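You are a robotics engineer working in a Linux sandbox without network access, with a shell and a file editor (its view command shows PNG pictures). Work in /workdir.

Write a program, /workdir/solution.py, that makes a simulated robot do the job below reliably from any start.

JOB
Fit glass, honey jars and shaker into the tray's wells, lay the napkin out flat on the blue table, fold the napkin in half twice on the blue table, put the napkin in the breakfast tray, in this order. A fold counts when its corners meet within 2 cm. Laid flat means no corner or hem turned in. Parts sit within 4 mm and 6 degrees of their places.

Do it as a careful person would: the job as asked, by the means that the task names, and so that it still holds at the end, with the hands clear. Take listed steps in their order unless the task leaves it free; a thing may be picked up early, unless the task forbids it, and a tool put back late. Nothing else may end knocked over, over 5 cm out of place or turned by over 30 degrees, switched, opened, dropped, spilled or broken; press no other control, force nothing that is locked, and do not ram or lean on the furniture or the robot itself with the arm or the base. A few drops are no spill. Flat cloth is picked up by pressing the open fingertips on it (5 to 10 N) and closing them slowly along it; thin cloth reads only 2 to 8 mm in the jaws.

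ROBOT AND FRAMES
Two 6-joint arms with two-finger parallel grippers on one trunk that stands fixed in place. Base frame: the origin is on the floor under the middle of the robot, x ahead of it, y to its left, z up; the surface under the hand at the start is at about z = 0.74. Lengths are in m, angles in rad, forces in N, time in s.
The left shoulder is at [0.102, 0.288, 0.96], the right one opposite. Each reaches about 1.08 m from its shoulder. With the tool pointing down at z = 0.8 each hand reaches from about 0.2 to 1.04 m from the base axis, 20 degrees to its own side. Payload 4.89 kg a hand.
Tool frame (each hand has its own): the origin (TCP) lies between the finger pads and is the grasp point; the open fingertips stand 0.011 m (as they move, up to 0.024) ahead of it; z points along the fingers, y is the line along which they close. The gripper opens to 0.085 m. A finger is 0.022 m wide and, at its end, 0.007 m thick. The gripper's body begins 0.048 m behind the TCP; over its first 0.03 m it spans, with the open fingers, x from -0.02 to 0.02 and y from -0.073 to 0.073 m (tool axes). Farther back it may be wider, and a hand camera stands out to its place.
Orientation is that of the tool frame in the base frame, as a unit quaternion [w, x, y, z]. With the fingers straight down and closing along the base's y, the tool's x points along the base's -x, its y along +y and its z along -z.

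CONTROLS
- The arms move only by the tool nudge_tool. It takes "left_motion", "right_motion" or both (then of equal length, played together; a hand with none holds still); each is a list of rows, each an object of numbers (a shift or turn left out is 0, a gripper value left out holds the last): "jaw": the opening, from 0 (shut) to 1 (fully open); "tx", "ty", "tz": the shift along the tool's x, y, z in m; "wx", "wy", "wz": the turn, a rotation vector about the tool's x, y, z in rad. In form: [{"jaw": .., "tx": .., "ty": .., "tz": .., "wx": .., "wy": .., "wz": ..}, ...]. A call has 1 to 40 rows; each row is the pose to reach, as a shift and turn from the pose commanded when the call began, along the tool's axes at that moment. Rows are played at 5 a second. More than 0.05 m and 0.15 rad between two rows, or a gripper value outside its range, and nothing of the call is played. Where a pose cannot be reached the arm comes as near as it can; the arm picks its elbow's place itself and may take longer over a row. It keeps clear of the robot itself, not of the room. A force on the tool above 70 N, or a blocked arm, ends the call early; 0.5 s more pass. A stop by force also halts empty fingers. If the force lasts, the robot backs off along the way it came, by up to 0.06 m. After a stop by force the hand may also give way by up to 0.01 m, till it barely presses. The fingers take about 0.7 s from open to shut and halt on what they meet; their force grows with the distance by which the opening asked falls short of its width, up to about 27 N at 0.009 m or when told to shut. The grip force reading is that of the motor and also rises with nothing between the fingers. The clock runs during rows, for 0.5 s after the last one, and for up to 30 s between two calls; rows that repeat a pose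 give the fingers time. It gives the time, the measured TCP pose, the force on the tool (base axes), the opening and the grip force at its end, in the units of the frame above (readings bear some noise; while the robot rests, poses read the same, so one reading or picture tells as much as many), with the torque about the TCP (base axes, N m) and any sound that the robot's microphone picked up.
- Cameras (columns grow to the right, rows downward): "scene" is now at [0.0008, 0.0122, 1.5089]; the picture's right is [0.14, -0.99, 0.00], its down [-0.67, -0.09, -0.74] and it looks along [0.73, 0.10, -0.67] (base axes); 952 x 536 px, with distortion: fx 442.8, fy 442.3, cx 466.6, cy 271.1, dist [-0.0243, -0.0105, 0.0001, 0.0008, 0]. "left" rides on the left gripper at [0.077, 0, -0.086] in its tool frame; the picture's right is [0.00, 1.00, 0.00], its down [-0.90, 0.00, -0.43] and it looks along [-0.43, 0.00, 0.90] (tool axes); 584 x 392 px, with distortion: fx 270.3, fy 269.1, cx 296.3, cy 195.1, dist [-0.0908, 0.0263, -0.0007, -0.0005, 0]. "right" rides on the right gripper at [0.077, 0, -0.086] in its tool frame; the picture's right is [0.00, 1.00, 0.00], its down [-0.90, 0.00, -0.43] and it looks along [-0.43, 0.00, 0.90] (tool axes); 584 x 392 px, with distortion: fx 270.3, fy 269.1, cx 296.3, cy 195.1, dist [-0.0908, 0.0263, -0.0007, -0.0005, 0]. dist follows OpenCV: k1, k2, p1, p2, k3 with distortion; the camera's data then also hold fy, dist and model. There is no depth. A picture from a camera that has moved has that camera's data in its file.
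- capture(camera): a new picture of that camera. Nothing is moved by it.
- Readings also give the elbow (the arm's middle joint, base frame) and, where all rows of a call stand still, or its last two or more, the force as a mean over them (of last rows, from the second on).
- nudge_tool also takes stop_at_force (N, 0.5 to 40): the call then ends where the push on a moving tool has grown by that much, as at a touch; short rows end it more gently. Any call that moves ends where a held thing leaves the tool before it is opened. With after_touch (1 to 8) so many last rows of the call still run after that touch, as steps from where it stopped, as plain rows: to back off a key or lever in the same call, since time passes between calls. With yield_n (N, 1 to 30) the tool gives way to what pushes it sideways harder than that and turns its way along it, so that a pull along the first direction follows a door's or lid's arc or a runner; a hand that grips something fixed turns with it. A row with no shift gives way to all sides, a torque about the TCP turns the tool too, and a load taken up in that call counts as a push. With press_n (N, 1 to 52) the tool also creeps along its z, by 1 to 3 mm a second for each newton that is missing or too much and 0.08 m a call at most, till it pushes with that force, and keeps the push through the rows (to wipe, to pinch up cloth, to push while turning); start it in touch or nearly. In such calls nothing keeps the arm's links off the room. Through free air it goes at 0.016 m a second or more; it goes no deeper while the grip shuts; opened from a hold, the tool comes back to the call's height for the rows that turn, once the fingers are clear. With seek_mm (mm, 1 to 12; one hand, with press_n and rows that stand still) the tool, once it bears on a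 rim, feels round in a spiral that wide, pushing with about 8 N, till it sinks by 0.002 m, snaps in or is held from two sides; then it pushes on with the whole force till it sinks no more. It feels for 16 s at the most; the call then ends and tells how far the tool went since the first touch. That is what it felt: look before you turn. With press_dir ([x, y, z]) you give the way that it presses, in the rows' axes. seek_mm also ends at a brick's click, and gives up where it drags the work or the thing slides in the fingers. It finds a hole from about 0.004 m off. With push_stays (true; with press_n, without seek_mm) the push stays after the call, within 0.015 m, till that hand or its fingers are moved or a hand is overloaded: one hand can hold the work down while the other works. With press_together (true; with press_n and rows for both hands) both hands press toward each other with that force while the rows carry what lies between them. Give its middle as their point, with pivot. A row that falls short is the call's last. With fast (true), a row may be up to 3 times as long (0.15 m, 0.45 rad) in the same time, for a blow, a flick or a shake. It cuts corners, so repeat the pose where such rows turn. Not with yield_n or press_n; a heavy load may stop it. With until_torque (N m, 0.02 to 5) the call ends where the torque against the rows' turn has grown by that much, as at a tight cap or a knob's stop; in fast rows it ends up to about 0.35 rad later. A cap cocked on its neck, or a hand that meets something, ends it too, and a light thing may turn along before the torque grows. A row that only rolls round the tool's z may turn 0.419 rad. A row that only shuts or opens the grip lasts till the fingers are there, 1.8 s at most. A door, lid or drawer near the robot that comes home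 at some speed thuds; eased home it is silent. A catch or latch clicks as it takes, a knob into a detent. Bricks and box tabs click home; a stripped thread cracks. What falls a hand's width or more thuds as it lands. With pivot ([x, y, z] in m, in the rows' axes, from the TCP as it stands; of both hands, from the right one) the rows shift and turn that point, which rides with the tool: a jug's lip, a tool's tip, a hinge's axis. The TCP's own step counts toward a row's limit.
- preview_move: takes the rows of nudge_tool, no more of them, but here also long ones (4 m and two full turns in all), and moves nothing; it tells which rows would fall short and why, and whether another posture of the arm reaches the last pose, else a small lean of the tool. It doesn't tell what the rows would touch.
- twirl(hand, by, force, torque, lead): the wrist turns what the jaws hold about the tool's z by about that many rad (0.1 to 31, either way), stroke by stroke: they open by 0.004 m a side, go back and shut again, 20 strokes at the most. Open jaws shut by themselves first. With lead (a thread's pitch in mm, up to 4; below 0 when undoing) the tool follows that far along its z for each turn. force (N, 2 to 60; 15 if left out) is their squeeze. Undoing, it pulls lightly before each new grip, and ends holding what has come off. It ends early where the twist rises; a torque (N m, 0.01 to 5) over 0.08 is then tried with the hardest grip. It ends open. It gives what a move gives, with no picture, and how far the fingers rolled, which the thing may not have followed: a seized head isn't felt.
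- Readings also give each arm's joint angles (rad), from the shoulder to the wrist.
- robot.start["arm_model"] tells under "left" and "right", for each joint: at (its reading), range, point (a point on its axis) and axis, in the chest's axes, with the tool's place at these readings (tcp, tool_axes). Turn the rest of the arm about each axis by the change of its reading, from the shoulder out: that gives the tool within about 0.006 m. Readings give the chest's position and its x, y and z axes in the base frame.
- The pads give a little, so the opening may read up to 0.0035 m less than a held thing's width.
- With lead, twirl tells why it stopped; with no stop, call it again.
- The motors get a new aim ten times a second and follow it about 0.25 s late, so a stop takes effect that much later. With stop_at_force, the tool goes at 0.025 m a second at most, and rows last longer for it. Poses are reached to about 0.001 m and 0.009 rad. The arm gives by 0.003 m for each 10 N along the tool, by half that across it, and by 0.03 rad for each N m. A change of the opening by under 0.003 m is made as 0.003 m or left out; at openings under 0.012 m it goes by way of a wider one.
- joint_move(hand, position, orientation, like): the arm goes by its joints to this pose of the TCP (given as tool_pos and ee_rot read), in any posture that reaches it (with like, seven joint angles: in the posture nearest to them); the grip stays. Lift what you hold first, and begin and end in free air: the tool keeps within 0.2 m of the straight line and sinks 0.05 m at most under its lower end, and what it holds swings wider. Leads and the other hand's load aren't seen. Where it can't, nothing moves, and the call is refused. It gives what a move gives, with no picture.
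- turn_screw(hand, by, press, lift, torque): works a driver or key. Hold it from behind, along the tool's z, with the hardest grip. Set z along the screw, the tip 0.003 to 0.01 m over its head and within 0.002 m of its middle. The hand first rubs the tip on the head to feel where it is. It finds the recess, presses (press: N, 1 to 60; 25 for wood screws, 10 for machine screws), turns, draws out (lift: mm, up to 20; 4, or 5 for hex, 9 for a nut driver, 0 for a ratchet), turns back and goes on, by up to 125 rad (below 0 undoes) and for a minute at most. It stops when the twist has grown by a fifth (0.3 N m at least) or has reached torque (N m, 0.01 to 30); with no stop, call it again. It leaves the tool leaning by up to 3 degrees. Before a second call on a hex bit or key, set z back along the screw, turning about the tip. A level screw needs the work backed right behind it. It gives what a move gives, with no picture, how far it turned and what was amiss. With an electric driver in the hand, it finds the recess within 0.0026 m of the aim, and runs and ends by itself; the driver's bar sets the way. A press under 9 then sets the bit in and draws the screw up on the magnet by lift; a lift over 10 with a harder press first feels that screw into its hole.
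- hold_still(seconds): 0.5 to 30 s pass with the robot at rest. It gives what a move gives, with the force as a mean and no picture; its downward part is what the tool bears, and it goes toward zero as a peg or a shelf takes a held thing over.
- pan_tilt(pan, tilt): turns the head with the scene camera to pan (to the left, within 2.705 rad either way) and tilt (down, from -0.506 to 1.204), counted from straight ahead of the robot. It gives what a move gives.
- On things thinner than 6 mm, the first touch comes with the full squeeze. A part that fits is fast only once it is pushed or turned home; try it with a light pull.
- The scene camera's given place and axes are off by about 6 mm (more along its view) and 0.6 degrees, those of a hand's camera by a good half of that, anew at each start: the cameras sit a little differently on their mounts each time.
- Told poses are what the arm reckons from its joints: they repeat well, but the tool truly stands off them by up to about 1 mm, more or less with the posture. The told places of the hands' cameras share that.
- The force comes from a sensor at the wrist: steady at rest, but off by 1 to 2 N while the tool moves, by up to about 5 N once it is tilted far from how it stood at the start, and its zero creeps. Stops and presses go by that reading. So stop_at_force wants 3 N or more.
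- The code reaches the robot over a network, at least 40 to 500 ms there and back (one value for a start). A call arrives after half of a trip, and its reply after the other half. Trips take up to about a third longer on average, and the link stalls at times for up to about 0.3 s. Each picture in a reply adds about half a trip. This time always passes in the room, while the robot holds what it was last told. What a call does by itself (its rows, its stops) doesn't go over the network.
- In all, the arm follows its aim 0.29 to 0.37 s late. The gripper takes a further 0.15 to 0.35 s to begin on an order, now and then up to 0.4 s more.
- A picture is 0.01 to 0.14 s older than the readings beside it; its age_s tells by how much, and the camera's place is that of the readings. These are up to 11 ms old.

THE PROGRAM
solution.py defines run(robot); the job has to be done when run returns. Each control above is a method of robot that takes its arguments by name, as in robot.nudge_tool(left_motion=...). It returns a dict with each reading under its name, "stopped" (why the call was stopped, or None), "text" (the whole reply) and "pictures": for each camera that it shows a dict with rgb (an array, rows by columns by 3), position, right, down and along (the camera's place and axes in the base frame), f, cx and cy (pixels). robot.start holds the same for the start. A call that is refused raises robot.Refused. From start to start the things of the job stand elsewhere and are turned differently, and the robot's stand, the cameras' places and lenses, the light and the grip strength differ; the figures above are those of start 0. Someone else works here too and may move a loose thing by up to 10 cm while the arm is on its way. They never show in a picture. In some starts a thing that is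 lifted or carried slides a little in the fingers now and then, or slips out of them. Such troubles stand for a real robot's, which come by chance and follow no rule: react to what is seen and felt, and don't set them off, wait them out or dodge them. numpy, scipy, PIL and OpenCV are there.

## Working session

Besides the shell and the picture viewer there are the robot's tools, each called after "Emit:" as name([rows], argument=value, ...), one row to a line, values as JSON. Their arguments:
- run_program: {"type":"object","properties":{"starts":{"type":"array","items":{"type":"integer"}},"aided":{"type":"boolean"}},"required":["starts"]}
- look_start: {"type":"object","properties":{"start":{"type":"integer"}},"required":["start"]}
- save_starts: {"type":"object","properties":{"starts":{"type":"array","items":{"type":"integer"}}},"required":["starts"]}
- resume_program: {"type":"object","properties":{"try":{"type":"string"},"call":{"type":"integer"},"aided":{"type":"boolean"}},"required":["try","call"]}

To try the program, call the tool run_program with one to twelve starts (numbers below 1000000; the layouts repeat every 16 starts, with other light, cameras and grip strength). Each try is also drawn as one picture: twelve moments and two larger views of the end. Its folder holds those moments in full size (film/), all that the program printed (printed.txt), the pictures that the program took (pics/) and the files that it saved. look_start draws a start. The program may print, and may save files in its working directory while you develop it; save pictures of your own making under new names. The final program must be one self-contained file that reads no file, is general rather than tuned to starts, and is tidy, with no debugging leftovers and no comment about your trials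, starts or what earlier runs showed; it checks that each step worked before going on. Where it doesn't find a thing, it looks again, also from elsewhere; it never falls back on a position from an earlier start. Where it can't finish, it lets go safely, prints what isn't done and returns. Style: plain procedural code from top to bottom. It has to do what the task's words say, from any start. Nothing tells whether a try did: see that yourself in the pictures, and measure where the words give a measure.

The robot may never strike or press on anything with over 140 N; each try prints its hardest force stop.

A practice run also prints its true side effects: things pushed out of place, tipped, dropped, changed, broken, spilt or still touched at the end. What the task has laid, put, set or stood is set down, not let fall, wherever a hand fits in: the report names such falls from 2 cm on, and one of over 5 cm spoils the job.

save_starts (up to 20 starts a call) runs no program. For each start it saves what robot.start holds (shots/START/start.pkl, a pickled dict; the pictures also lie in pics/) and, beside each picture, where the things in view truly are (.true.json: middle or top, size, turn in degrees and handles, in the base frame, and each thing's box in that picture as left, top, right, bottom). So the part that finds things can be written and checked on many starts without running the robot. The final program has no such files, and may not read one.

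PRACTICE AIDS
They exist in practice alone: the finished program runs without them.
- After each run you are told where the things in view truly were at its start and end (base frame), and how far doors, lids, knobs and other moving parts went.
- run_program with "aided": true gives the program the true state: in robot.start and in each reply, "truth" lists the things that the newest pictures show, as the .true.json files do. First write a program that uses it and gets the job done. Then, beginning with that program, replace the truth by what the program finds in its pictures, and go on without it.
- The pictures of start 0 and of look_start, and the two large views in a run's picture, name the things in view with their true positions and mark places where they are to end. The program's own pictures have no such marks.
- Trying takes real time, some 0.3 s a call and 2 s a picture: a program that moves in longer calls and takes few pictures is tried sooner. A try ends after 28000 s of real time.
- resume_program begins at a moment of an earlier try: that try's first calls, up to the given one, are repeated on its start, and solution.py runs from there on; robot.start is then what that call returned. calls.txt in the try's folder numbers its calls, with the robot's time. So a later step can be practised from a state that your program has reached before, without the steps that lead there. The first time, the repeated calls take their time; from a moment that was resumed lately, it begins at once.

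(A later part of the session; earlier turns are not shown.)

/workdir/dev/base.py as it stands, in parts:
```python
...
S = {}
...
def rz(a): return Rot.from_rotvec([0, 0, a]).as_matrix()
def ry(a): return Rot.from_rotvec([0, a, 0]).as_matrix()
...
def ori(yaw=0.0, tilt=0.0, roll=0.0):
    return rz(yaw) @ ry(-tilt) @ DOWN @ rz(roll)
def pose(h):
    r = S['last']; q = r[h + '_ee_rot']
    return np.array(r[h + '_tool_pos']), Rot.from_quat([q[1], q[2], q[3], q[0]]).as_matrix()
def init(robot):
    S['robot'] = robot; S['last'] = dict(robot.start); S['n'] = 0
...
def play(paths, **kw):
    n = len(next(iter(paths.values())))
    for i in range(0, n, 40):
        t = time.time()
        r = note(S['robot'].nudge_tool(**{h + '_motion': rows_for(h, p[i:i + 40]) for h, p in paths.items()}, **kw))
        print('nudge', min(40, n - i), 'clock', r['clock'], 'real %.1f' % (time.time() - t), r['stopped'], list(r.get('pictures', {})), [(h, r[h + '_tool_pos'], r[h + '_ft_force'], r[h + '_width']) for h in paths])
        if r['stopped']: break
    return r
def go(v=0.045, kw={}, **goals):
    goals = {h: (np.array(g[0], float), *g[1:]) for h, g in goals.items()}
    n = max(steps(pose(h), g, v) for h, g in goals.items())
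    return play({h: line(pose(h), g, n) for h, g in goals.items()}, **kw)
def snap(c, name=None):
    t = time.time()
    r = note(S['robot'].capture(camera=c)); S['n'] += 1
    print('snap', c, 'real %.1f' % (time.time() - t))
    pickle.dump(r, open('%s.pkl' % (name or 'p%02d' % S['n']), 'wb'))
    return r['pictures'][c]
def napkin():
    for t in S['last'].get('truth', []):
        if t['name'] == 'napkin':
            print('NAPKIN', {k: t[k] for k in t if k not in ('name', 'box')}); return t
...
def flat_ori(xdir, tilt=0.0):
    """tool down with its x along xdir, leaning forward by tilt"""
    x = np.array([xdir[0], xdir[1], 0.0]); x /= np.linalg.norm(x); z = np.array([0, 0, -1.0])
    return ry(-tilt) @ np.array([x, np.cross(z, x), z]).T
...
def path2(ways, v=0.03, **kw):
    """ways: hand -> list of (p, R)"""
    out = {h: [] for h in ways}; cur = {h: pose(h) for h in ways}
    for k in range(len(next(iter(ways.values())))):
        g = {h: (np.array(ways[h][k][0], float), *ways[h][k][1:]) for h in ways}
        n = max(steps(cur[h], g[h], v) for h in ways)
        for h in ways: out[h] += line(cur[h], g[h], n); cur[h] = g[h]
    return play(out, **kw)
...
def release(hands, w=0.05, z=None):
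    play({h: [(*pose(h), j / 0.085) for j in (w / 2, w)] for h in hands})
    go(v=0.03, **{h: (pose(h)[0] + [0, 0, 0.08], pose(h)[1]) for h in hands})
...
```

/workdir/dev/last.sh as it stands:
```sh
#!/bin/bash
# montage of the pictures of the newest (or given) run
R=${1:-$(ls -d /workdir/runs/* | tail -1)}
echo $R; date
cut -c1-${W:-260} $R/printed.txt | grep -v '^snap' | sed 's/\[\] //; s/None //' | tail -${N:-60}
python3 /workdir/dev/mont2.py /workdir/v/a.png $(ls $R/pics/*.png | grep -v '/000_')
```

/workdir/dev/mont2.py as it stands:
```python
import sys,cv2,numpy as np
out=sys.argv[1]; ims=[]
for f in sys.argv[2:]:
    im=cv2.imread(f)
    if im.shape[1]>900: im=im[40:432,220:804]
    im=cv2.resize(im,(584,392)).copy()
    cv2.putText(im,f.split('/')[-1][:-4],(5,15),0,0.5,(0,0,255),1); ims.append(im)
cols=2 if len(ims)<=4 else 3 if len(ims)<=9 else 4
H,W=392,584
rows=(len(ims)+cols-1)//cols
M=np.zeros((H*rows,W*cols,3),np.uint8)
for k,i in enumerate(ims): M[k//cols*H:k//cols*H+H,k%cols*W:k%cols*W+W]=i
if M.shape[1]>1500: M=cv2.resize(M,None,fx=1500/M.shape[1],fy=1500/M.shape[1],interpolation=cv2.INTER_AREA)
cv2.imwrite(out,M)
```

Emit:
resume_program(try="009_start0", call=10, aided=true)

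```text
start 0: the program ran to its end; ended at 44 s after 8 calls; force stops 0; side effects: none; picture: runs/011_start0/film.png
truly, at the start (base frame, m): breakfast tray middle [0.878, 0.423, 0.755], turned -180.0 degrees; juice glass middle [0.939, 0.218, 0.783], turned -108.0 degrees; honey jar middle [0.807, 0.239, 0.77], turned -107.0 degrees; honey jar middle [0.906, 0.116, 0.77], turned -121.0 degrees; salt shaker middle [0.81, 0.12, 0.773], turned -73.0 degrees; napkin middle [0.823, -0.12, 0.759], its own corners [[0.855, -0.084, 0.74], [0.915, -0.179, 0.743], [0.846, -0.227, 0.741], [0.706, -0.003, 0.742]], 25% lying open; blue table top [0.89, 0.1, 0.74], turned 0.0 degrees; breakfast tray top [0.84, 0.423, 0.746], turned -180.0 degrees; back right burner knob middle [0.522, 0.836, 0.869], turned to 0.0 degrees (shut 0.0, open 180.0)
truly, at the end (base frame, m): breakfast tray middle [0.878, 0.423, 0.755], turned -180.0 degrees; juice glass middle [0.939, 0.218, 0.783], turned -108.0 degrees; honey jar middle [0.807, 0.239, 0.77], turned -107.0 degrees; honey jar middle [0.906, 0.116, 0.77], turned -121.0 degrees; salt shaker middle [0.81, 0.12, 0.773], turned -73.0 degrees; napkin middle [0.848, -0.124, 0.742], its own corners [[0.678, 0.072, 0.741], [0.664, -0.301, 0.741], [0.955, -0.315, 0.753], [0.96, 0.029, 0.741]], 86% lying open; blue table top [0.89, 0.1, 0.74], turned 0.0 degrees; breakfast tray top [0.84, 0.423, 0.746], turned -180.0 degrees
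truly, parts that move: back right burner knob turns from 0 (shut) to 180 (open) degrees: 0 at the start, 0 to 0 on the way, 0 at the end
nudge 38 clock 37.8 real 39.8 None [] [('left', [0.9595, 0.021, 0.7751], [-0.1, 0.7, 0.8], 0.0024), ('right', [0.9614, -0.3007, 0.7765], [-0.7, 0.5, -2.6], 0.0021)]
snap scene real 2.5
NAPKIN {'centre': [0.847, -0.124, 0.743], 'corners': [[0.677, 0.072, 0.741], [0.663, -0.301, 0.741], [0.99, -0.311, 0.749], [0.971, 0.048, 0.757]], 'top_z': 0.774, 'own_corners': [[0.677, 0.072, 0.741], [0.663, -0.301, 0.741], [0.953, -0.316, 0.755], [0.96, 0.031, 0.742]], 'lies_open': 0.84}
nudge 2 clock 39.6 real 5.1 None [] [('left', [0.9601, 0.0209, 0.7753], [0.0, 0.6, 0.5], 0.0501), ('right', [0.9623, -0.3005, 0.7763], [-0.4, 0.8, -2.3], 0.0501)]
nudge 3 clock 40.9 real 2.3 None [] [('left', [0.9593, 0.0206, 0.8553], [0.0, 0.9, 0.5], 0.0501), ('right', [0.9618, -0.3003, 0.8554], [-0.1, 0.8, -2.4], 0.0501)]
snap left real 1.0
snap right real 0.8
nudge 12 clock 44.2 real 2.7 None [] [('right', [0.8747, -0.1649, 1.0455], [0.9, -0.4, -0.6], 0.0849), ('left', [0.648, 0.3314, 0.9871], [0.4, 0.0, 0.5], 0.0852)]
snap right real 1.3
NAPKIN {'centre': [0.848, -0.124, 0.742], 'corners': [[0.678, 0.072, 0.741], [0.664, -0.301, 0.741], [0.993, -0.31, 0.741], [0.981, 0.044, 0.761]], 'top_z': 0.769, 'own_corners': [[0.678, 0.072, 0.741], [0.664, -0.301, 0.741], [0.955, -0.315, 0.753], [0.96, 0.029, 0.741]], 'lies_open': 0.86}
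```

```bash
cd /workdir; W=300 dev/last.sh | grep -E '^T|UTC|runs'
```

```text
/workdir/runs/011_start0
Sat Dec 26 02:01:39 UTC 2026
```

View /workdir/v/a.png

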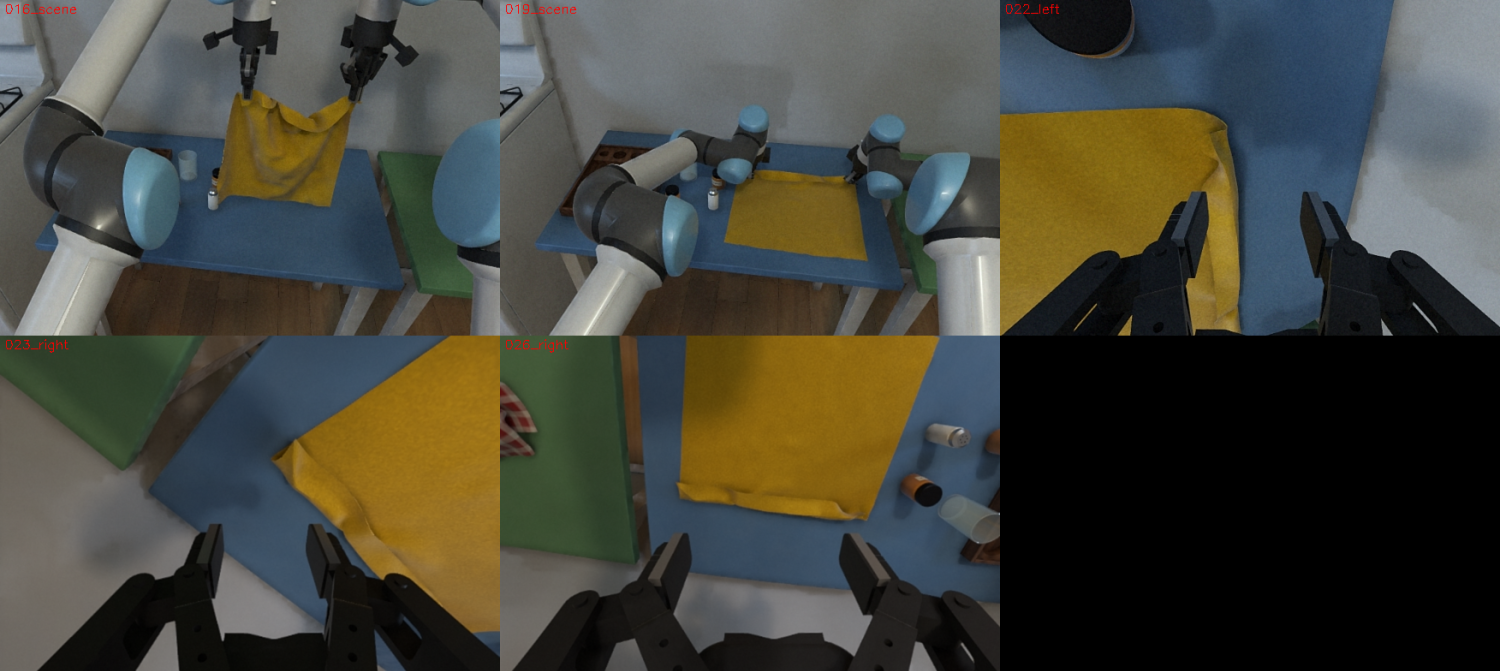

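```bash
cd /workdir; cat >> dev/base.py <<'EOF'
def overview(y=-0.14):
    go(right=([0.76, y, 1.12], ori(0, -0.15, 0), 1.0), left=([0.62, 0.36, 1.0], ori(), 1.0))
    snap('right'); return napkin()
EOF
cat > dev/e9.py <<'EOF'
def run(robot):
    init(robot)
    yl, yr = 0.025, -0.305
    def W(x, z, t): return ([x, yl, z], flat_ori([0, 1], t)), ([x, yr, z], flat_ori([-1, -1], t))
    ws = [W(0.80, 1.15, 0.3), W(1.0, 1.14, 0.9)]
    path2(dict(left=[w[0] for w in ws], right=[w[1] for w in ws]), v=0.03)
    snap('scene'); napkin()
    ws = [W(0.95, 1.09, 0.7), W(0.75, 0.90, 0.2), W(0.67, 0.79, 0), W(0.645, 0.772, 0)]
    path2(dict(left=[w[0] for w in ws], right=[w[1] for w in ws]), v=0.03)
    snap('scene'); napkin()
    release(['left', 'right'])
    overview()
EOF
cat dev/base.py dev/e9.py > solution.py
```

```text
(no output)
```

Emit:
resume_program(try="009_start0", call=10, aided=true)

```text
start 0: the program ran to its end; ended at 44 s after 8 calls; force stops 0; side effects: none; picture: runs/012_start0/film.png
truly, at the start (base frame, m): breakfast tray middle [0.878, 0.423, 0.755], turned -180.0 degrees; juice glass middle [0.939, 0.218, 0.783], turned -108.0 degrees; honey jar middle [0.807, 0.239, 0.77], turned -107.0 degrees; honey jar middle [0.906, 0.116, 0.77], turned -121.0 degrees; salt shaker middle [0.81, 0.12, 0.773], turned -73.0 degrees; napkin middle [0.823, -0.12, 0.759], its own corners [[0.855, -0.084, 0.74], [0.915, -0.179, 0.743], [0.846, -0.227, 0.741], [0.706, -0.003, 0.742]], 25% lying open; blue table top [0.89, 0.1, 0.74], turned 0.0 degrees; breakfast tray top [0.84, 0.423, 0.746], turned -180.0 degrees; back right burner knob middle [0.522, 0.836, 0.869], turned to 0.0 degrees (shut 0.0, open 180.0)
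truly, at the end (base frame, m): breakfast tray middle [0.878, 0.423, 0.755], turned -180.0 degrees; juice glass middle [0.939, 0.218, 0.783], turned -108.0 degrees; honey jar middle [0.807, 0.239, 0.77], turned -107.0 degrees; honey jar middle [0.906, 0.116, 0.77], turned -121.0 degrees; salt shaker middle [0.81, 0.12, 0.773], turned -73.0 degrees; napkin middle [0.786, -0.115, 0.742], its own corners [[0.881, 0.071, 0.741], [0.991, -0.271, 0.741], [0.629, -0.322, 0.748], [0.614, 0.031, 0.741]], 90% lying open; blue table top [0.89, 0.1, 0.74], turned 0.0 degrees; breakfast tray top [0.84, 0.423, 0.746], turned -180.0 degrees
truly, parts that move: back right burner knob turns from 0 (shut) to 180 (open) degrees: 0 at the start, 0 to 0 on the way, 0 at the end
nudge 11 clock 32.5 real 14.4 None [] [('left', [1.0004, 0.026, 1.1401], [-0.1, 0.8, 0.8], 0.0024), ('right', [1.0004, -0.3052, 1.1403], [-0.4, 3.3, -3.6], 0.0021)]
snap scene real 1.7
NAPKIN {'centre': [1.034, -0.121, 0.993], 'corners': [[1.03, 0.044, 1.121], [0.985, 0.066, 0.833], [1.002, -0.321, 1.119], [1.036, -0.316, 1.124]], 'top_z': 1.14, 'own_corners': [[0.985, 0.066, 0.833], [1.065, -0.283, 0.8], [1.002, -0.321, 1.119], [1.023, 0.037, 1.109]], 'lies_open': 0.12}
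nudge 20 clock 37.3 real 19.3 None [] [('left', [0.6442, 0.026, 0.7733], [0.3, -0.3, -0.1], 0.0024), ('right', [0.6466, -0.3053, 0.771], [0.9, 0.0, -0.3], 0.0021)]
snap scene real 1.6
NAPKIN {'centre': [0.786, -0.115, 0.743], 'corners': [[0.909, 0.084, 0.746], [0.631, 0.037, 0.741], [0.63, -0.321, 0.755], [0.992, -0.271, 0.741]], 'top_z': 0.771, 'own_corners': [[0.881, 0.071, 0.741], [0.992, -0.271, 0.741], [0.63, -0.321, 0.755], [0.631, 0.037, 0.741]], 'lies_open': 0.87}
nudge 2 clock 39.6 real 7.5 None [] [('left', [0.6442, 0.026, 0.7734], [0.2, -0.1, 0.1], 0.0504), ('right', [0.6467, -0.3053, 0.771], [0.7, -0.4, -0.3], 0.0501)]
nudge 3 clock 40.9 real 3.2 None [] [('left', [0.6438, 0.0258, 0.8532], [0.2, -0.3, -0.2], 0.0504), ('right', [0.6461, -0.3055, 0.8509], [-0.2, -0.1, -0.8], 0.0501)]
nudge 12 clock 44.1 real 3.4 None [] [('right', [0.7597, -0.139, 1.1198], [0.1, -0.5, 0.3], 0.0849), ('left', [0.6203, 0.3604, 0.9997], [0.1, -0.6, 0.2], 0.0852)]
snap right real 1.7
NAPKIN {'centre': [0.786, -0.115, 0.742], 'corners': [[0.909, 0.084, 0.746], [0.614, 0.031, 0.741], [0.629, -0.322, 0.748], [0.991, -0.271, 0.741]], 'top_z': 0.763, 'own_corners': [[0.881, 0.071, 0.741], [0.991, -0.271, 0.741], [0.629, -0.322, 0.748], [0.614, 0.031, 0.741]], 'lies_open': 0.9}
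```

```bash
cd /workdir; W=300 dev/last.sh | grep -E '^T|UTC|runs'
```

```text
/workdir/runs/012_start0
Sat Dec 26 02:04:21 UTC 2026
```

View /workdir/v/a.png

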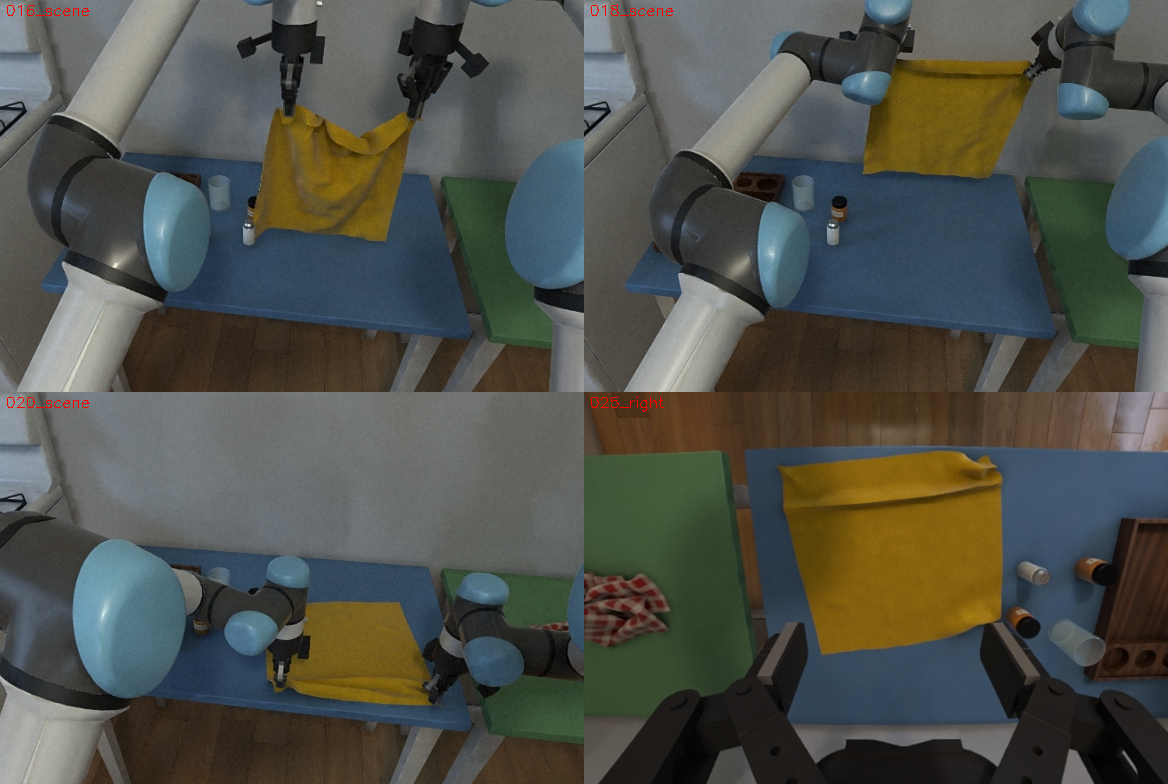

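```bash
cd /workdir; cat > dev/e10.py <<'EOF'
def trial(h, xy, ang, w, f, step, tilt=0.0, z=0.74, twist=0.0):
    R = flat_ori([-np.cos(ang), -np.sin(ang)]) @ ry(tilt)
    tip = np.interp(w, [0, 0.02, 0.04, 0.06, 0.085], [0.0245, 0.0245, 0.023, 0.0195, 0.011])
    p = np.array([*xy, z + 0.003 + 0.011 * abs(np.sin(tilt))]) - R[:, 2] * tip
    go(**{h: (p + [0, 0, 0.03], R, w / 0.085)})
    go(**{h: (p, R)})
    js = list(np.arange(w - step, 0.003, -step)) + [0, 0]
    p, R = pose(h)
    c0 = S['last']['clock']
    play({h: [(p, R, w / 0.085)] * 3 + [(p, R @ rz(twist * (k + 1) / len(js)), j / 0.085) for k, j in enumerate(js)]}, press_n=f)
    print('TRIAL', np.round(xy, 2), 'ang', ang, 'w', w, 'f', f, 'step', step, 'tilt', tilt, 'twist', twist, '->', S['last'][h + '_width'], 'z', S['last'][h + '_tool_pos'][2], 't %.1f' % (S['last']['clock'] - c0))
    p, R = pose(h)
    play({h: [(p, R, w / 0.085)]}, press_n=3)
    go(**{h: (p + [0, 0, 0.03], R)})
def run(robot):
    init(robot)
    spots = [(x, y) for x in (0.73, 0.795, 0.86) for y in (-0.25, -0.18, -0.11, -0.04)]
    T = [(0, 0.03, 7, 0.004), (1.57, 0.03, 7, 0.004), (0.78, 0.03, 7, 0.004), (0, 0.03, 3, 0.004), (0, 0.03, 12, 0.004), (0, 0.03, 7, 0.03),
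         (0, 0.03, 7, 0.004, 0.4), (0, 0.03, 3, 0.004, 0.4), (0, 0.045, 7, 0.005), (1.57, 0.045, 3, 0.005), (0, 0.06, 7, 0.006), (1.57, 0.085, 7, 0.008)]
    for s, t in zip(spots, T): trial('right', s, *t)
    overview()
EOF
cat dev/base.py dev/e10.py > solution.py
```

```text
(no output)
```

Emit:
resume_program(try="012_start0", call=18, aided=true)

```text
start 0: the program ran to its end; ended at 179 s after 62 calls; force stops 0; side effects: none; picture: runs/013_start0/film.png
truly, at the start (base frame, m): breakfast tray middle [0.878, 0.423, 0.755], turned -180.0 degrees; juice glass middle [0.939, 0.218, 0.783], turned -108.0 degrees; honey jar middle [0.807, 0.239, 0.77], turned -107.0 degrees; honey jar middle [0.906, 0.116, 0.77], turned -121.0 degrees; salt shaker middle [0.81, 0.12, 0.773], turned -73.0 degrees; napkin middle [0.823, -0.12, 0.759], its own corners [[0.855, -0.084, 0.74], [0.915, -0.179, 0.743], [0.846, -0.227, 0.741], [0.706, -0.003, 0.742]], 25% lying open; blue table top [0.89, 0.1, 0.74], turned 0.0 degrees; breakfast tray top [0.84, 0.423, 0.746], turned -180.0 degrees; back right burner knob middle [0.522, 0.836, 0.869], turned to 0.0 degrees (shut 0.0, open 180.0)
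truly, at the end (base frame, m): breakfast tray middle [0.878, 0.423, 0.755], turned -180.0 degrees; juice glass middle [0.939, 0.218, 0.783], turned -108.0 degrees; honey jar middle [0.807, 0.239, 0.77], turned -107.0 degrees; honey jar middle [0.906, 0.116, 0.77], turned -121.0 degrees; salt shaker middle [0.81, 0.12, 0.773], turned -73.0 degrees; napkin middle [0.787, -0.141, 0.744], its own corners [[0.923, 0.041, 0.741], [0.968, -0.292, 0.741], [0.615, -0.337, 0.747], [0.639, 0.029, 0.745]], 81% lying open; blue table top [0.89, 0.1, 0.74], turned 0.0 degrees; breakfast tray top [0.84, 0.423, 0.746], turned -180.0 degrees
truly, parts that move: back right burner knob turns from 0 (shut) to 180 (open) degrees: 0 at the start, 0 to 0 on the way, 0 at the end
 130.0 real 7.0 None [] [('right', [0.8603, -0.2505, 0.7631], [0.3, -1.1, 2.9], 0.0456)]
nudge 1 clock 131.0 real 2.8 None [] [('right', [0.8608, -0.2501, 0.7947], [-0.1, -0.5, -0.9], 0.0453)]
nudge 12 clock 134.2 real 2.3 None [] [('right', [0.86, -0.1795, 0.7948], [-0.2, -0.6, -0.4], 0.0453)]
nudge 1 clock 135.1 real 1.2 None [] [('right', [0.86, -0.1804, 0.7652], [0.3, -0.7, -0.6], 0.0453)]
nudge 13 clock 144.8 real 31.3 None [] [('right', [0.8595, -0.1799, 0.7656], [0.3, -0.5, 1.8], 0.0021)]
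TRIAL [ 0.86 -0.18] ang 1.57 w 0.045 f 3 step 0.005 tilt 0.0 twist 0.0 -> 0.0021 z 0.7656 t 9.7
nudge 1 clock 146.3 real 4.7 None [] [('right', [0.8601, -0.1797, 0.7644], [-0.3, -0.4, -0.6], 0.0453)]
nudge 1 clock 147.2 real 1.6 None [] [('right', [0.8596, -0.1801, 0.7954], [0.1, -0.5, -0.7], 0.0453)]
nudge 12 clock 150.3 real 2.4 None [] [('right', [0.8601, -0.1106, 0.7924], [0.3, -0.8, -0.5], 0.0603)]
nudge 1 clock 151.2 real 1.3 None [] [('right', [0.8599, -0.1095, 0.763], [0.3, -0.3, -0.3], 0.0603)]
nudge 14 clock 156.5 real 16.4 None [] [('right', [0.8607, -0.1092, 0.7657], [0.8, -0.6, 6.5], 0.0021)]
TRIAL [ 0.86 -0.11] ang 0 w 0.06 f 7 step 0.006 tilt 0.0 twist 0.0 -> 0.0021 z 0.7657 t 5.3
nudge 1 clock 158.2 real 5.6 None [] [('right', [0.8601, -0.1094, 0.7631], [0.3, -0.5, 0.0], 0.0603)]
nudge 1 clock 159.2 real 2.2 None [] [('right', [0.8607, -0.1093, 0.7954], [0.1, 0.0, -1.0], 0.0603)]
nudge 12 clock 162.3 real 2.5 None [] [('right', [0.8599, -0.0399, 0.784], [-0.1, -1.0, -0.5], 0.0852)]
nudge 1 clock 163.2 real 2.1 None [] [('right', [0.86, -0.0398, 0.7542], [0.9, 0.2, -0.3], 0.0852)]
nudge 15 clock 172.7 real 22.3 None [] [('right', [0.8611, -0.0396, 0.7659], [0.1, 1.2, 7.2], 0.0027)]
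TRIAL [ 0.86 -0.04] ang 1.57 w 0.085 f 7 step 0.008 tilt 0.0 twist 0.0 -> 0.0027 z 0.7659 t 9.5
nudge 1 clock 174.7 real 5.4 None [] [('right', [0.8601, -0.0403, 0.7636], [0.2, -0.4, -0.3], 0.0849)]
nudge 1 clock 175.6 real 1.8 None [] [('right', [0.8612, -0.0394, 0.7956], [-0.3, -0.2, -0.7], 0.0849)]
nudge 12 clock 178.7 real 2.0 None [] [('right', [0.7582, -0.1392, 1.1194], [0.1, -0.7, -0.5], 0.0849), ('left', [0.6201, 0.36, 1.0002], [0.3, -0.5, -0.1], 0.0852)]
snap right real 0.8
NAPKIN {'centre': [0.787, -0.141, 0.744], 'corners': [[0.923, 0.041, 0.741], [0.639, 0.029, 0.745], [0.615, -0.337, 0.747], [0.968, -0.292, 0.741]], 'top_z': 0.766, 'own_corners': [[0.923, 0.041, 0.741], [0.968, -0.292, 0.741], [0.615, -0.337, 0.747], [0.639, 0.029, 0.745]], 'lies_open': 0.81}
```

```bash
cd /workdir; N=1000 W=300 dev/last.sh | grep -E '^T|UTC|runs'
```

```text
/workdir/runs/013_start0
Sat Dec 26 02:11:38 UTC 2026
TRIAL [ 0.73 -0.25] ang 0 w 0.03 f 7 step 0.004 tilt 0.0 twist 0.0 -> 0.0015 z 0.7655 t 4.1
TRIAL [ 0.73 -0.18] ang 1.57 w 0.03 f 7 step 0.004 tilt 0.0 twist 0.0 -> 0.0015 z 0.7653 t 3.9
TRIAL [ 0.73 -0.11] ang 0.78 w 0.03 f 7 step 0.004 tilt 0.0 twist 0.0 -> 0.0015 z 0.7654 t 3.7
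TRIAL [ 0.73 -0.04] ang 0 w 0.03 f 3 step 0.004 tilt 0.0 twist 0.0 -> 0.0015 z 0.7655 t 4.3
TRIAL [ 0.8  -0.25] ang 0 w 0.03 f 12 step 0.004 tilt 0.0 twist 0.0 -> 0.0015 z 0.7655 t 4.5
TRIAL [ 0.8  -0.18] ang 0 w 0.03 f 7 step 0.03 tilt 0.0 twist 0.0 -> 0.0021 z 0.7655 t 6.5
TRIAL [ 0.8  -0.11] ang 0 w 0.03 f 7 step 0.004 tilt 0.4 twist 0.0 -> 0.0015 z 0.7677 t 3.7
TRIAL [ 0.8  -0.04] ang 0 w 0.03 f 3 step 0.004 tilt 0.4 twist 0.0 -> 0.0 z 0.7679 t 3.3
TRIAL [ 0.86 -0.25] ang 0 w 0.045 f 7 step 0.005 tilt 0.0 twist 0.0 -> 0.0021 z 0.7657 t 5.3
TRIAL [ 0.86 -0.18] ang 1.57 w 0.045 f 3 step 0.005 tilt 0.0 twist 0.0 -> 0.0021 z 0.7656 t 9.7
TRIAL [ 0.86 -0.11] ang 0 w 0.06 f 7 step 0.006 tilt 0.0 twist 0.0 -> 0.0021 z 0.7657 t 5.3
TRIAL [ 0.86 -0.04] ang 1.57 w 0.085 f 7 step 0.008 tilt 0.0 twist 0.0 -> 0.0027 z 0.7659 t 9.5
```

```bash
cd /workdir; cat > dev/vis.py <<'EOF'
import numpy as np, cv2, pickle, json
from scipy.spatial.transform import Rotation as Rot
def axes(p): return np.array([p['right'], p['down'], p['along']]).T
def project(p, X):
    X = np.asarray(X, float); c = (X - p['position']) @ axes(p)
    z = np.maximum(c[..., 2], 1e-3); x = c[..., 0] / z; y = c[..., 1] / z
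    k1, k2, p1, p2, k3 = p['dist']; r2 = np.minimum(x * x + y * y, 4); s = 1 + r2 * (k1 + r2 * (k2 + r2 * k3))
    return np.stack([p['cx'] + p['f'] * (x * s + 2 * p1 * x * y + p2 * (r2 + 2 * x * x)), p['cy'] + p['fy'] * (y * s + p1 * (r2 + 2 * y * y) + 2 * p2 * x * y)], -1)
def rays(p, uv):
    K = np.array([[p['f'], 0, p['cx']], [0, p['fy'], p['cy']], [0, 0, 1]])
    n = cv2.undistortPoints(np.asarray(uv, float).reshape(-1, 1, 2), K, np.array(p['dist'])).reshape(-1, 2)
    return np.c_[n, np.ones(len(n))] @ axes(p).T
def onplane(p, uv, z):
    d = rays(p, uv); return p['position'] + d * ((z - p['position'][2]) / d[:, 2:])
def load(f):
    p = json.load(open(f[:-4] + '.json')); p = {k: np.array(v) if isinstance(v, list) else v for k, v in p.items()}
    p['rgb'] = cv2.imread(f)[:, :, ::-1].copy(); return p
def toolpose(r, h):
    q = r[h + '_ee_rot']; return np.array(r[h + '_tool_pos']), Rot.from_quat([q[1], q[2], q[3], q[0]]).as_matrix()
EOF
python3 -c "
import sys; sys.path.insert(0,'dev')
from vis import *
out=[]
for s,h in [(0,'left'),(0,'right'),(5,'left'),(7,'right')]:
    r=pickle.load(open(f'shots/{s}/start.pkl','rb')); p=r['pictures'][h]; t,R=toolpose(r,h)
    print(R.T@(p['position']-t), np.round(R.T@axes(p),4).tolist(), p['f'],p['fy'],p['cx'],p['cy'],p['dist'])
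    im=cv2.resize(cv2.convertScaleAbs(p['rgb'][:,:,::-1],alpha=2),None,fx=3,fy=3,interpolation=cv2.INTER_CUBIC)
    for sg in (1,-1):
        for x in (-.011,.011):
            for y in (.0426,.0496):
                for z in (.011,-.0265):
                    u=project(p,t+R@[x,sg*y,z]); cv2.circle(im,tuple(np.round(u*3+1).astype(int)),3,(0,0,255) if z>0 else (0,255,0),-1)
    out.append(np.hstack([im[640:1100,300:700],im[640:1100,1100:1500]]))
cv2.imwrite('v/a.png',np.vstack([np.hstack(out[:2]),np.hstack(out[2:])]))
"
```

```text
[ 0.07657109 -0.00035297 -0.08574703] [[0.0001, -0.9017, -0.4322], [1.0, -0.0002, 0.0008], [-0.0009, -0.4322, 0.9017]] 270.3 269.1 296.3 195.1 [-0.0908  0.0263 -0.0007 -0.0005  0.    ]
[ 0.0763 -0.0005 -0.0862] [[0.0001, -0.902, -0.4317], [1.0, -0.0002, 0.0009], [-0.0009, -0.4317, 0.902]] 270.3 269.1 296.3 195.1 [-0.0908  0.0263 -0.0007 -0.0005  0.    ]
[ 0.0769  0.0006 -0.0856] [[0.0012, -0.903, -0.4297], [1.0, 0.0007, 0.0012], [-0.0006, -0.4297, 0.903]] 270.3 269.1 296.3 195.1 [-0.0908  0.0263 -0.0007 -0.0005  0.    ]
[ 0.0771 -0.0004 -0.0866] [[-0.0002, -0.9022, -0.4312], [1.0, -0.0013, 0.0022], [-0.0025, -0.4312, 0.9022]] 270.3 269.1 296.3 195.1 [-0.0908  0.0263 -0.0007 -0.0005  0.    ]
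```

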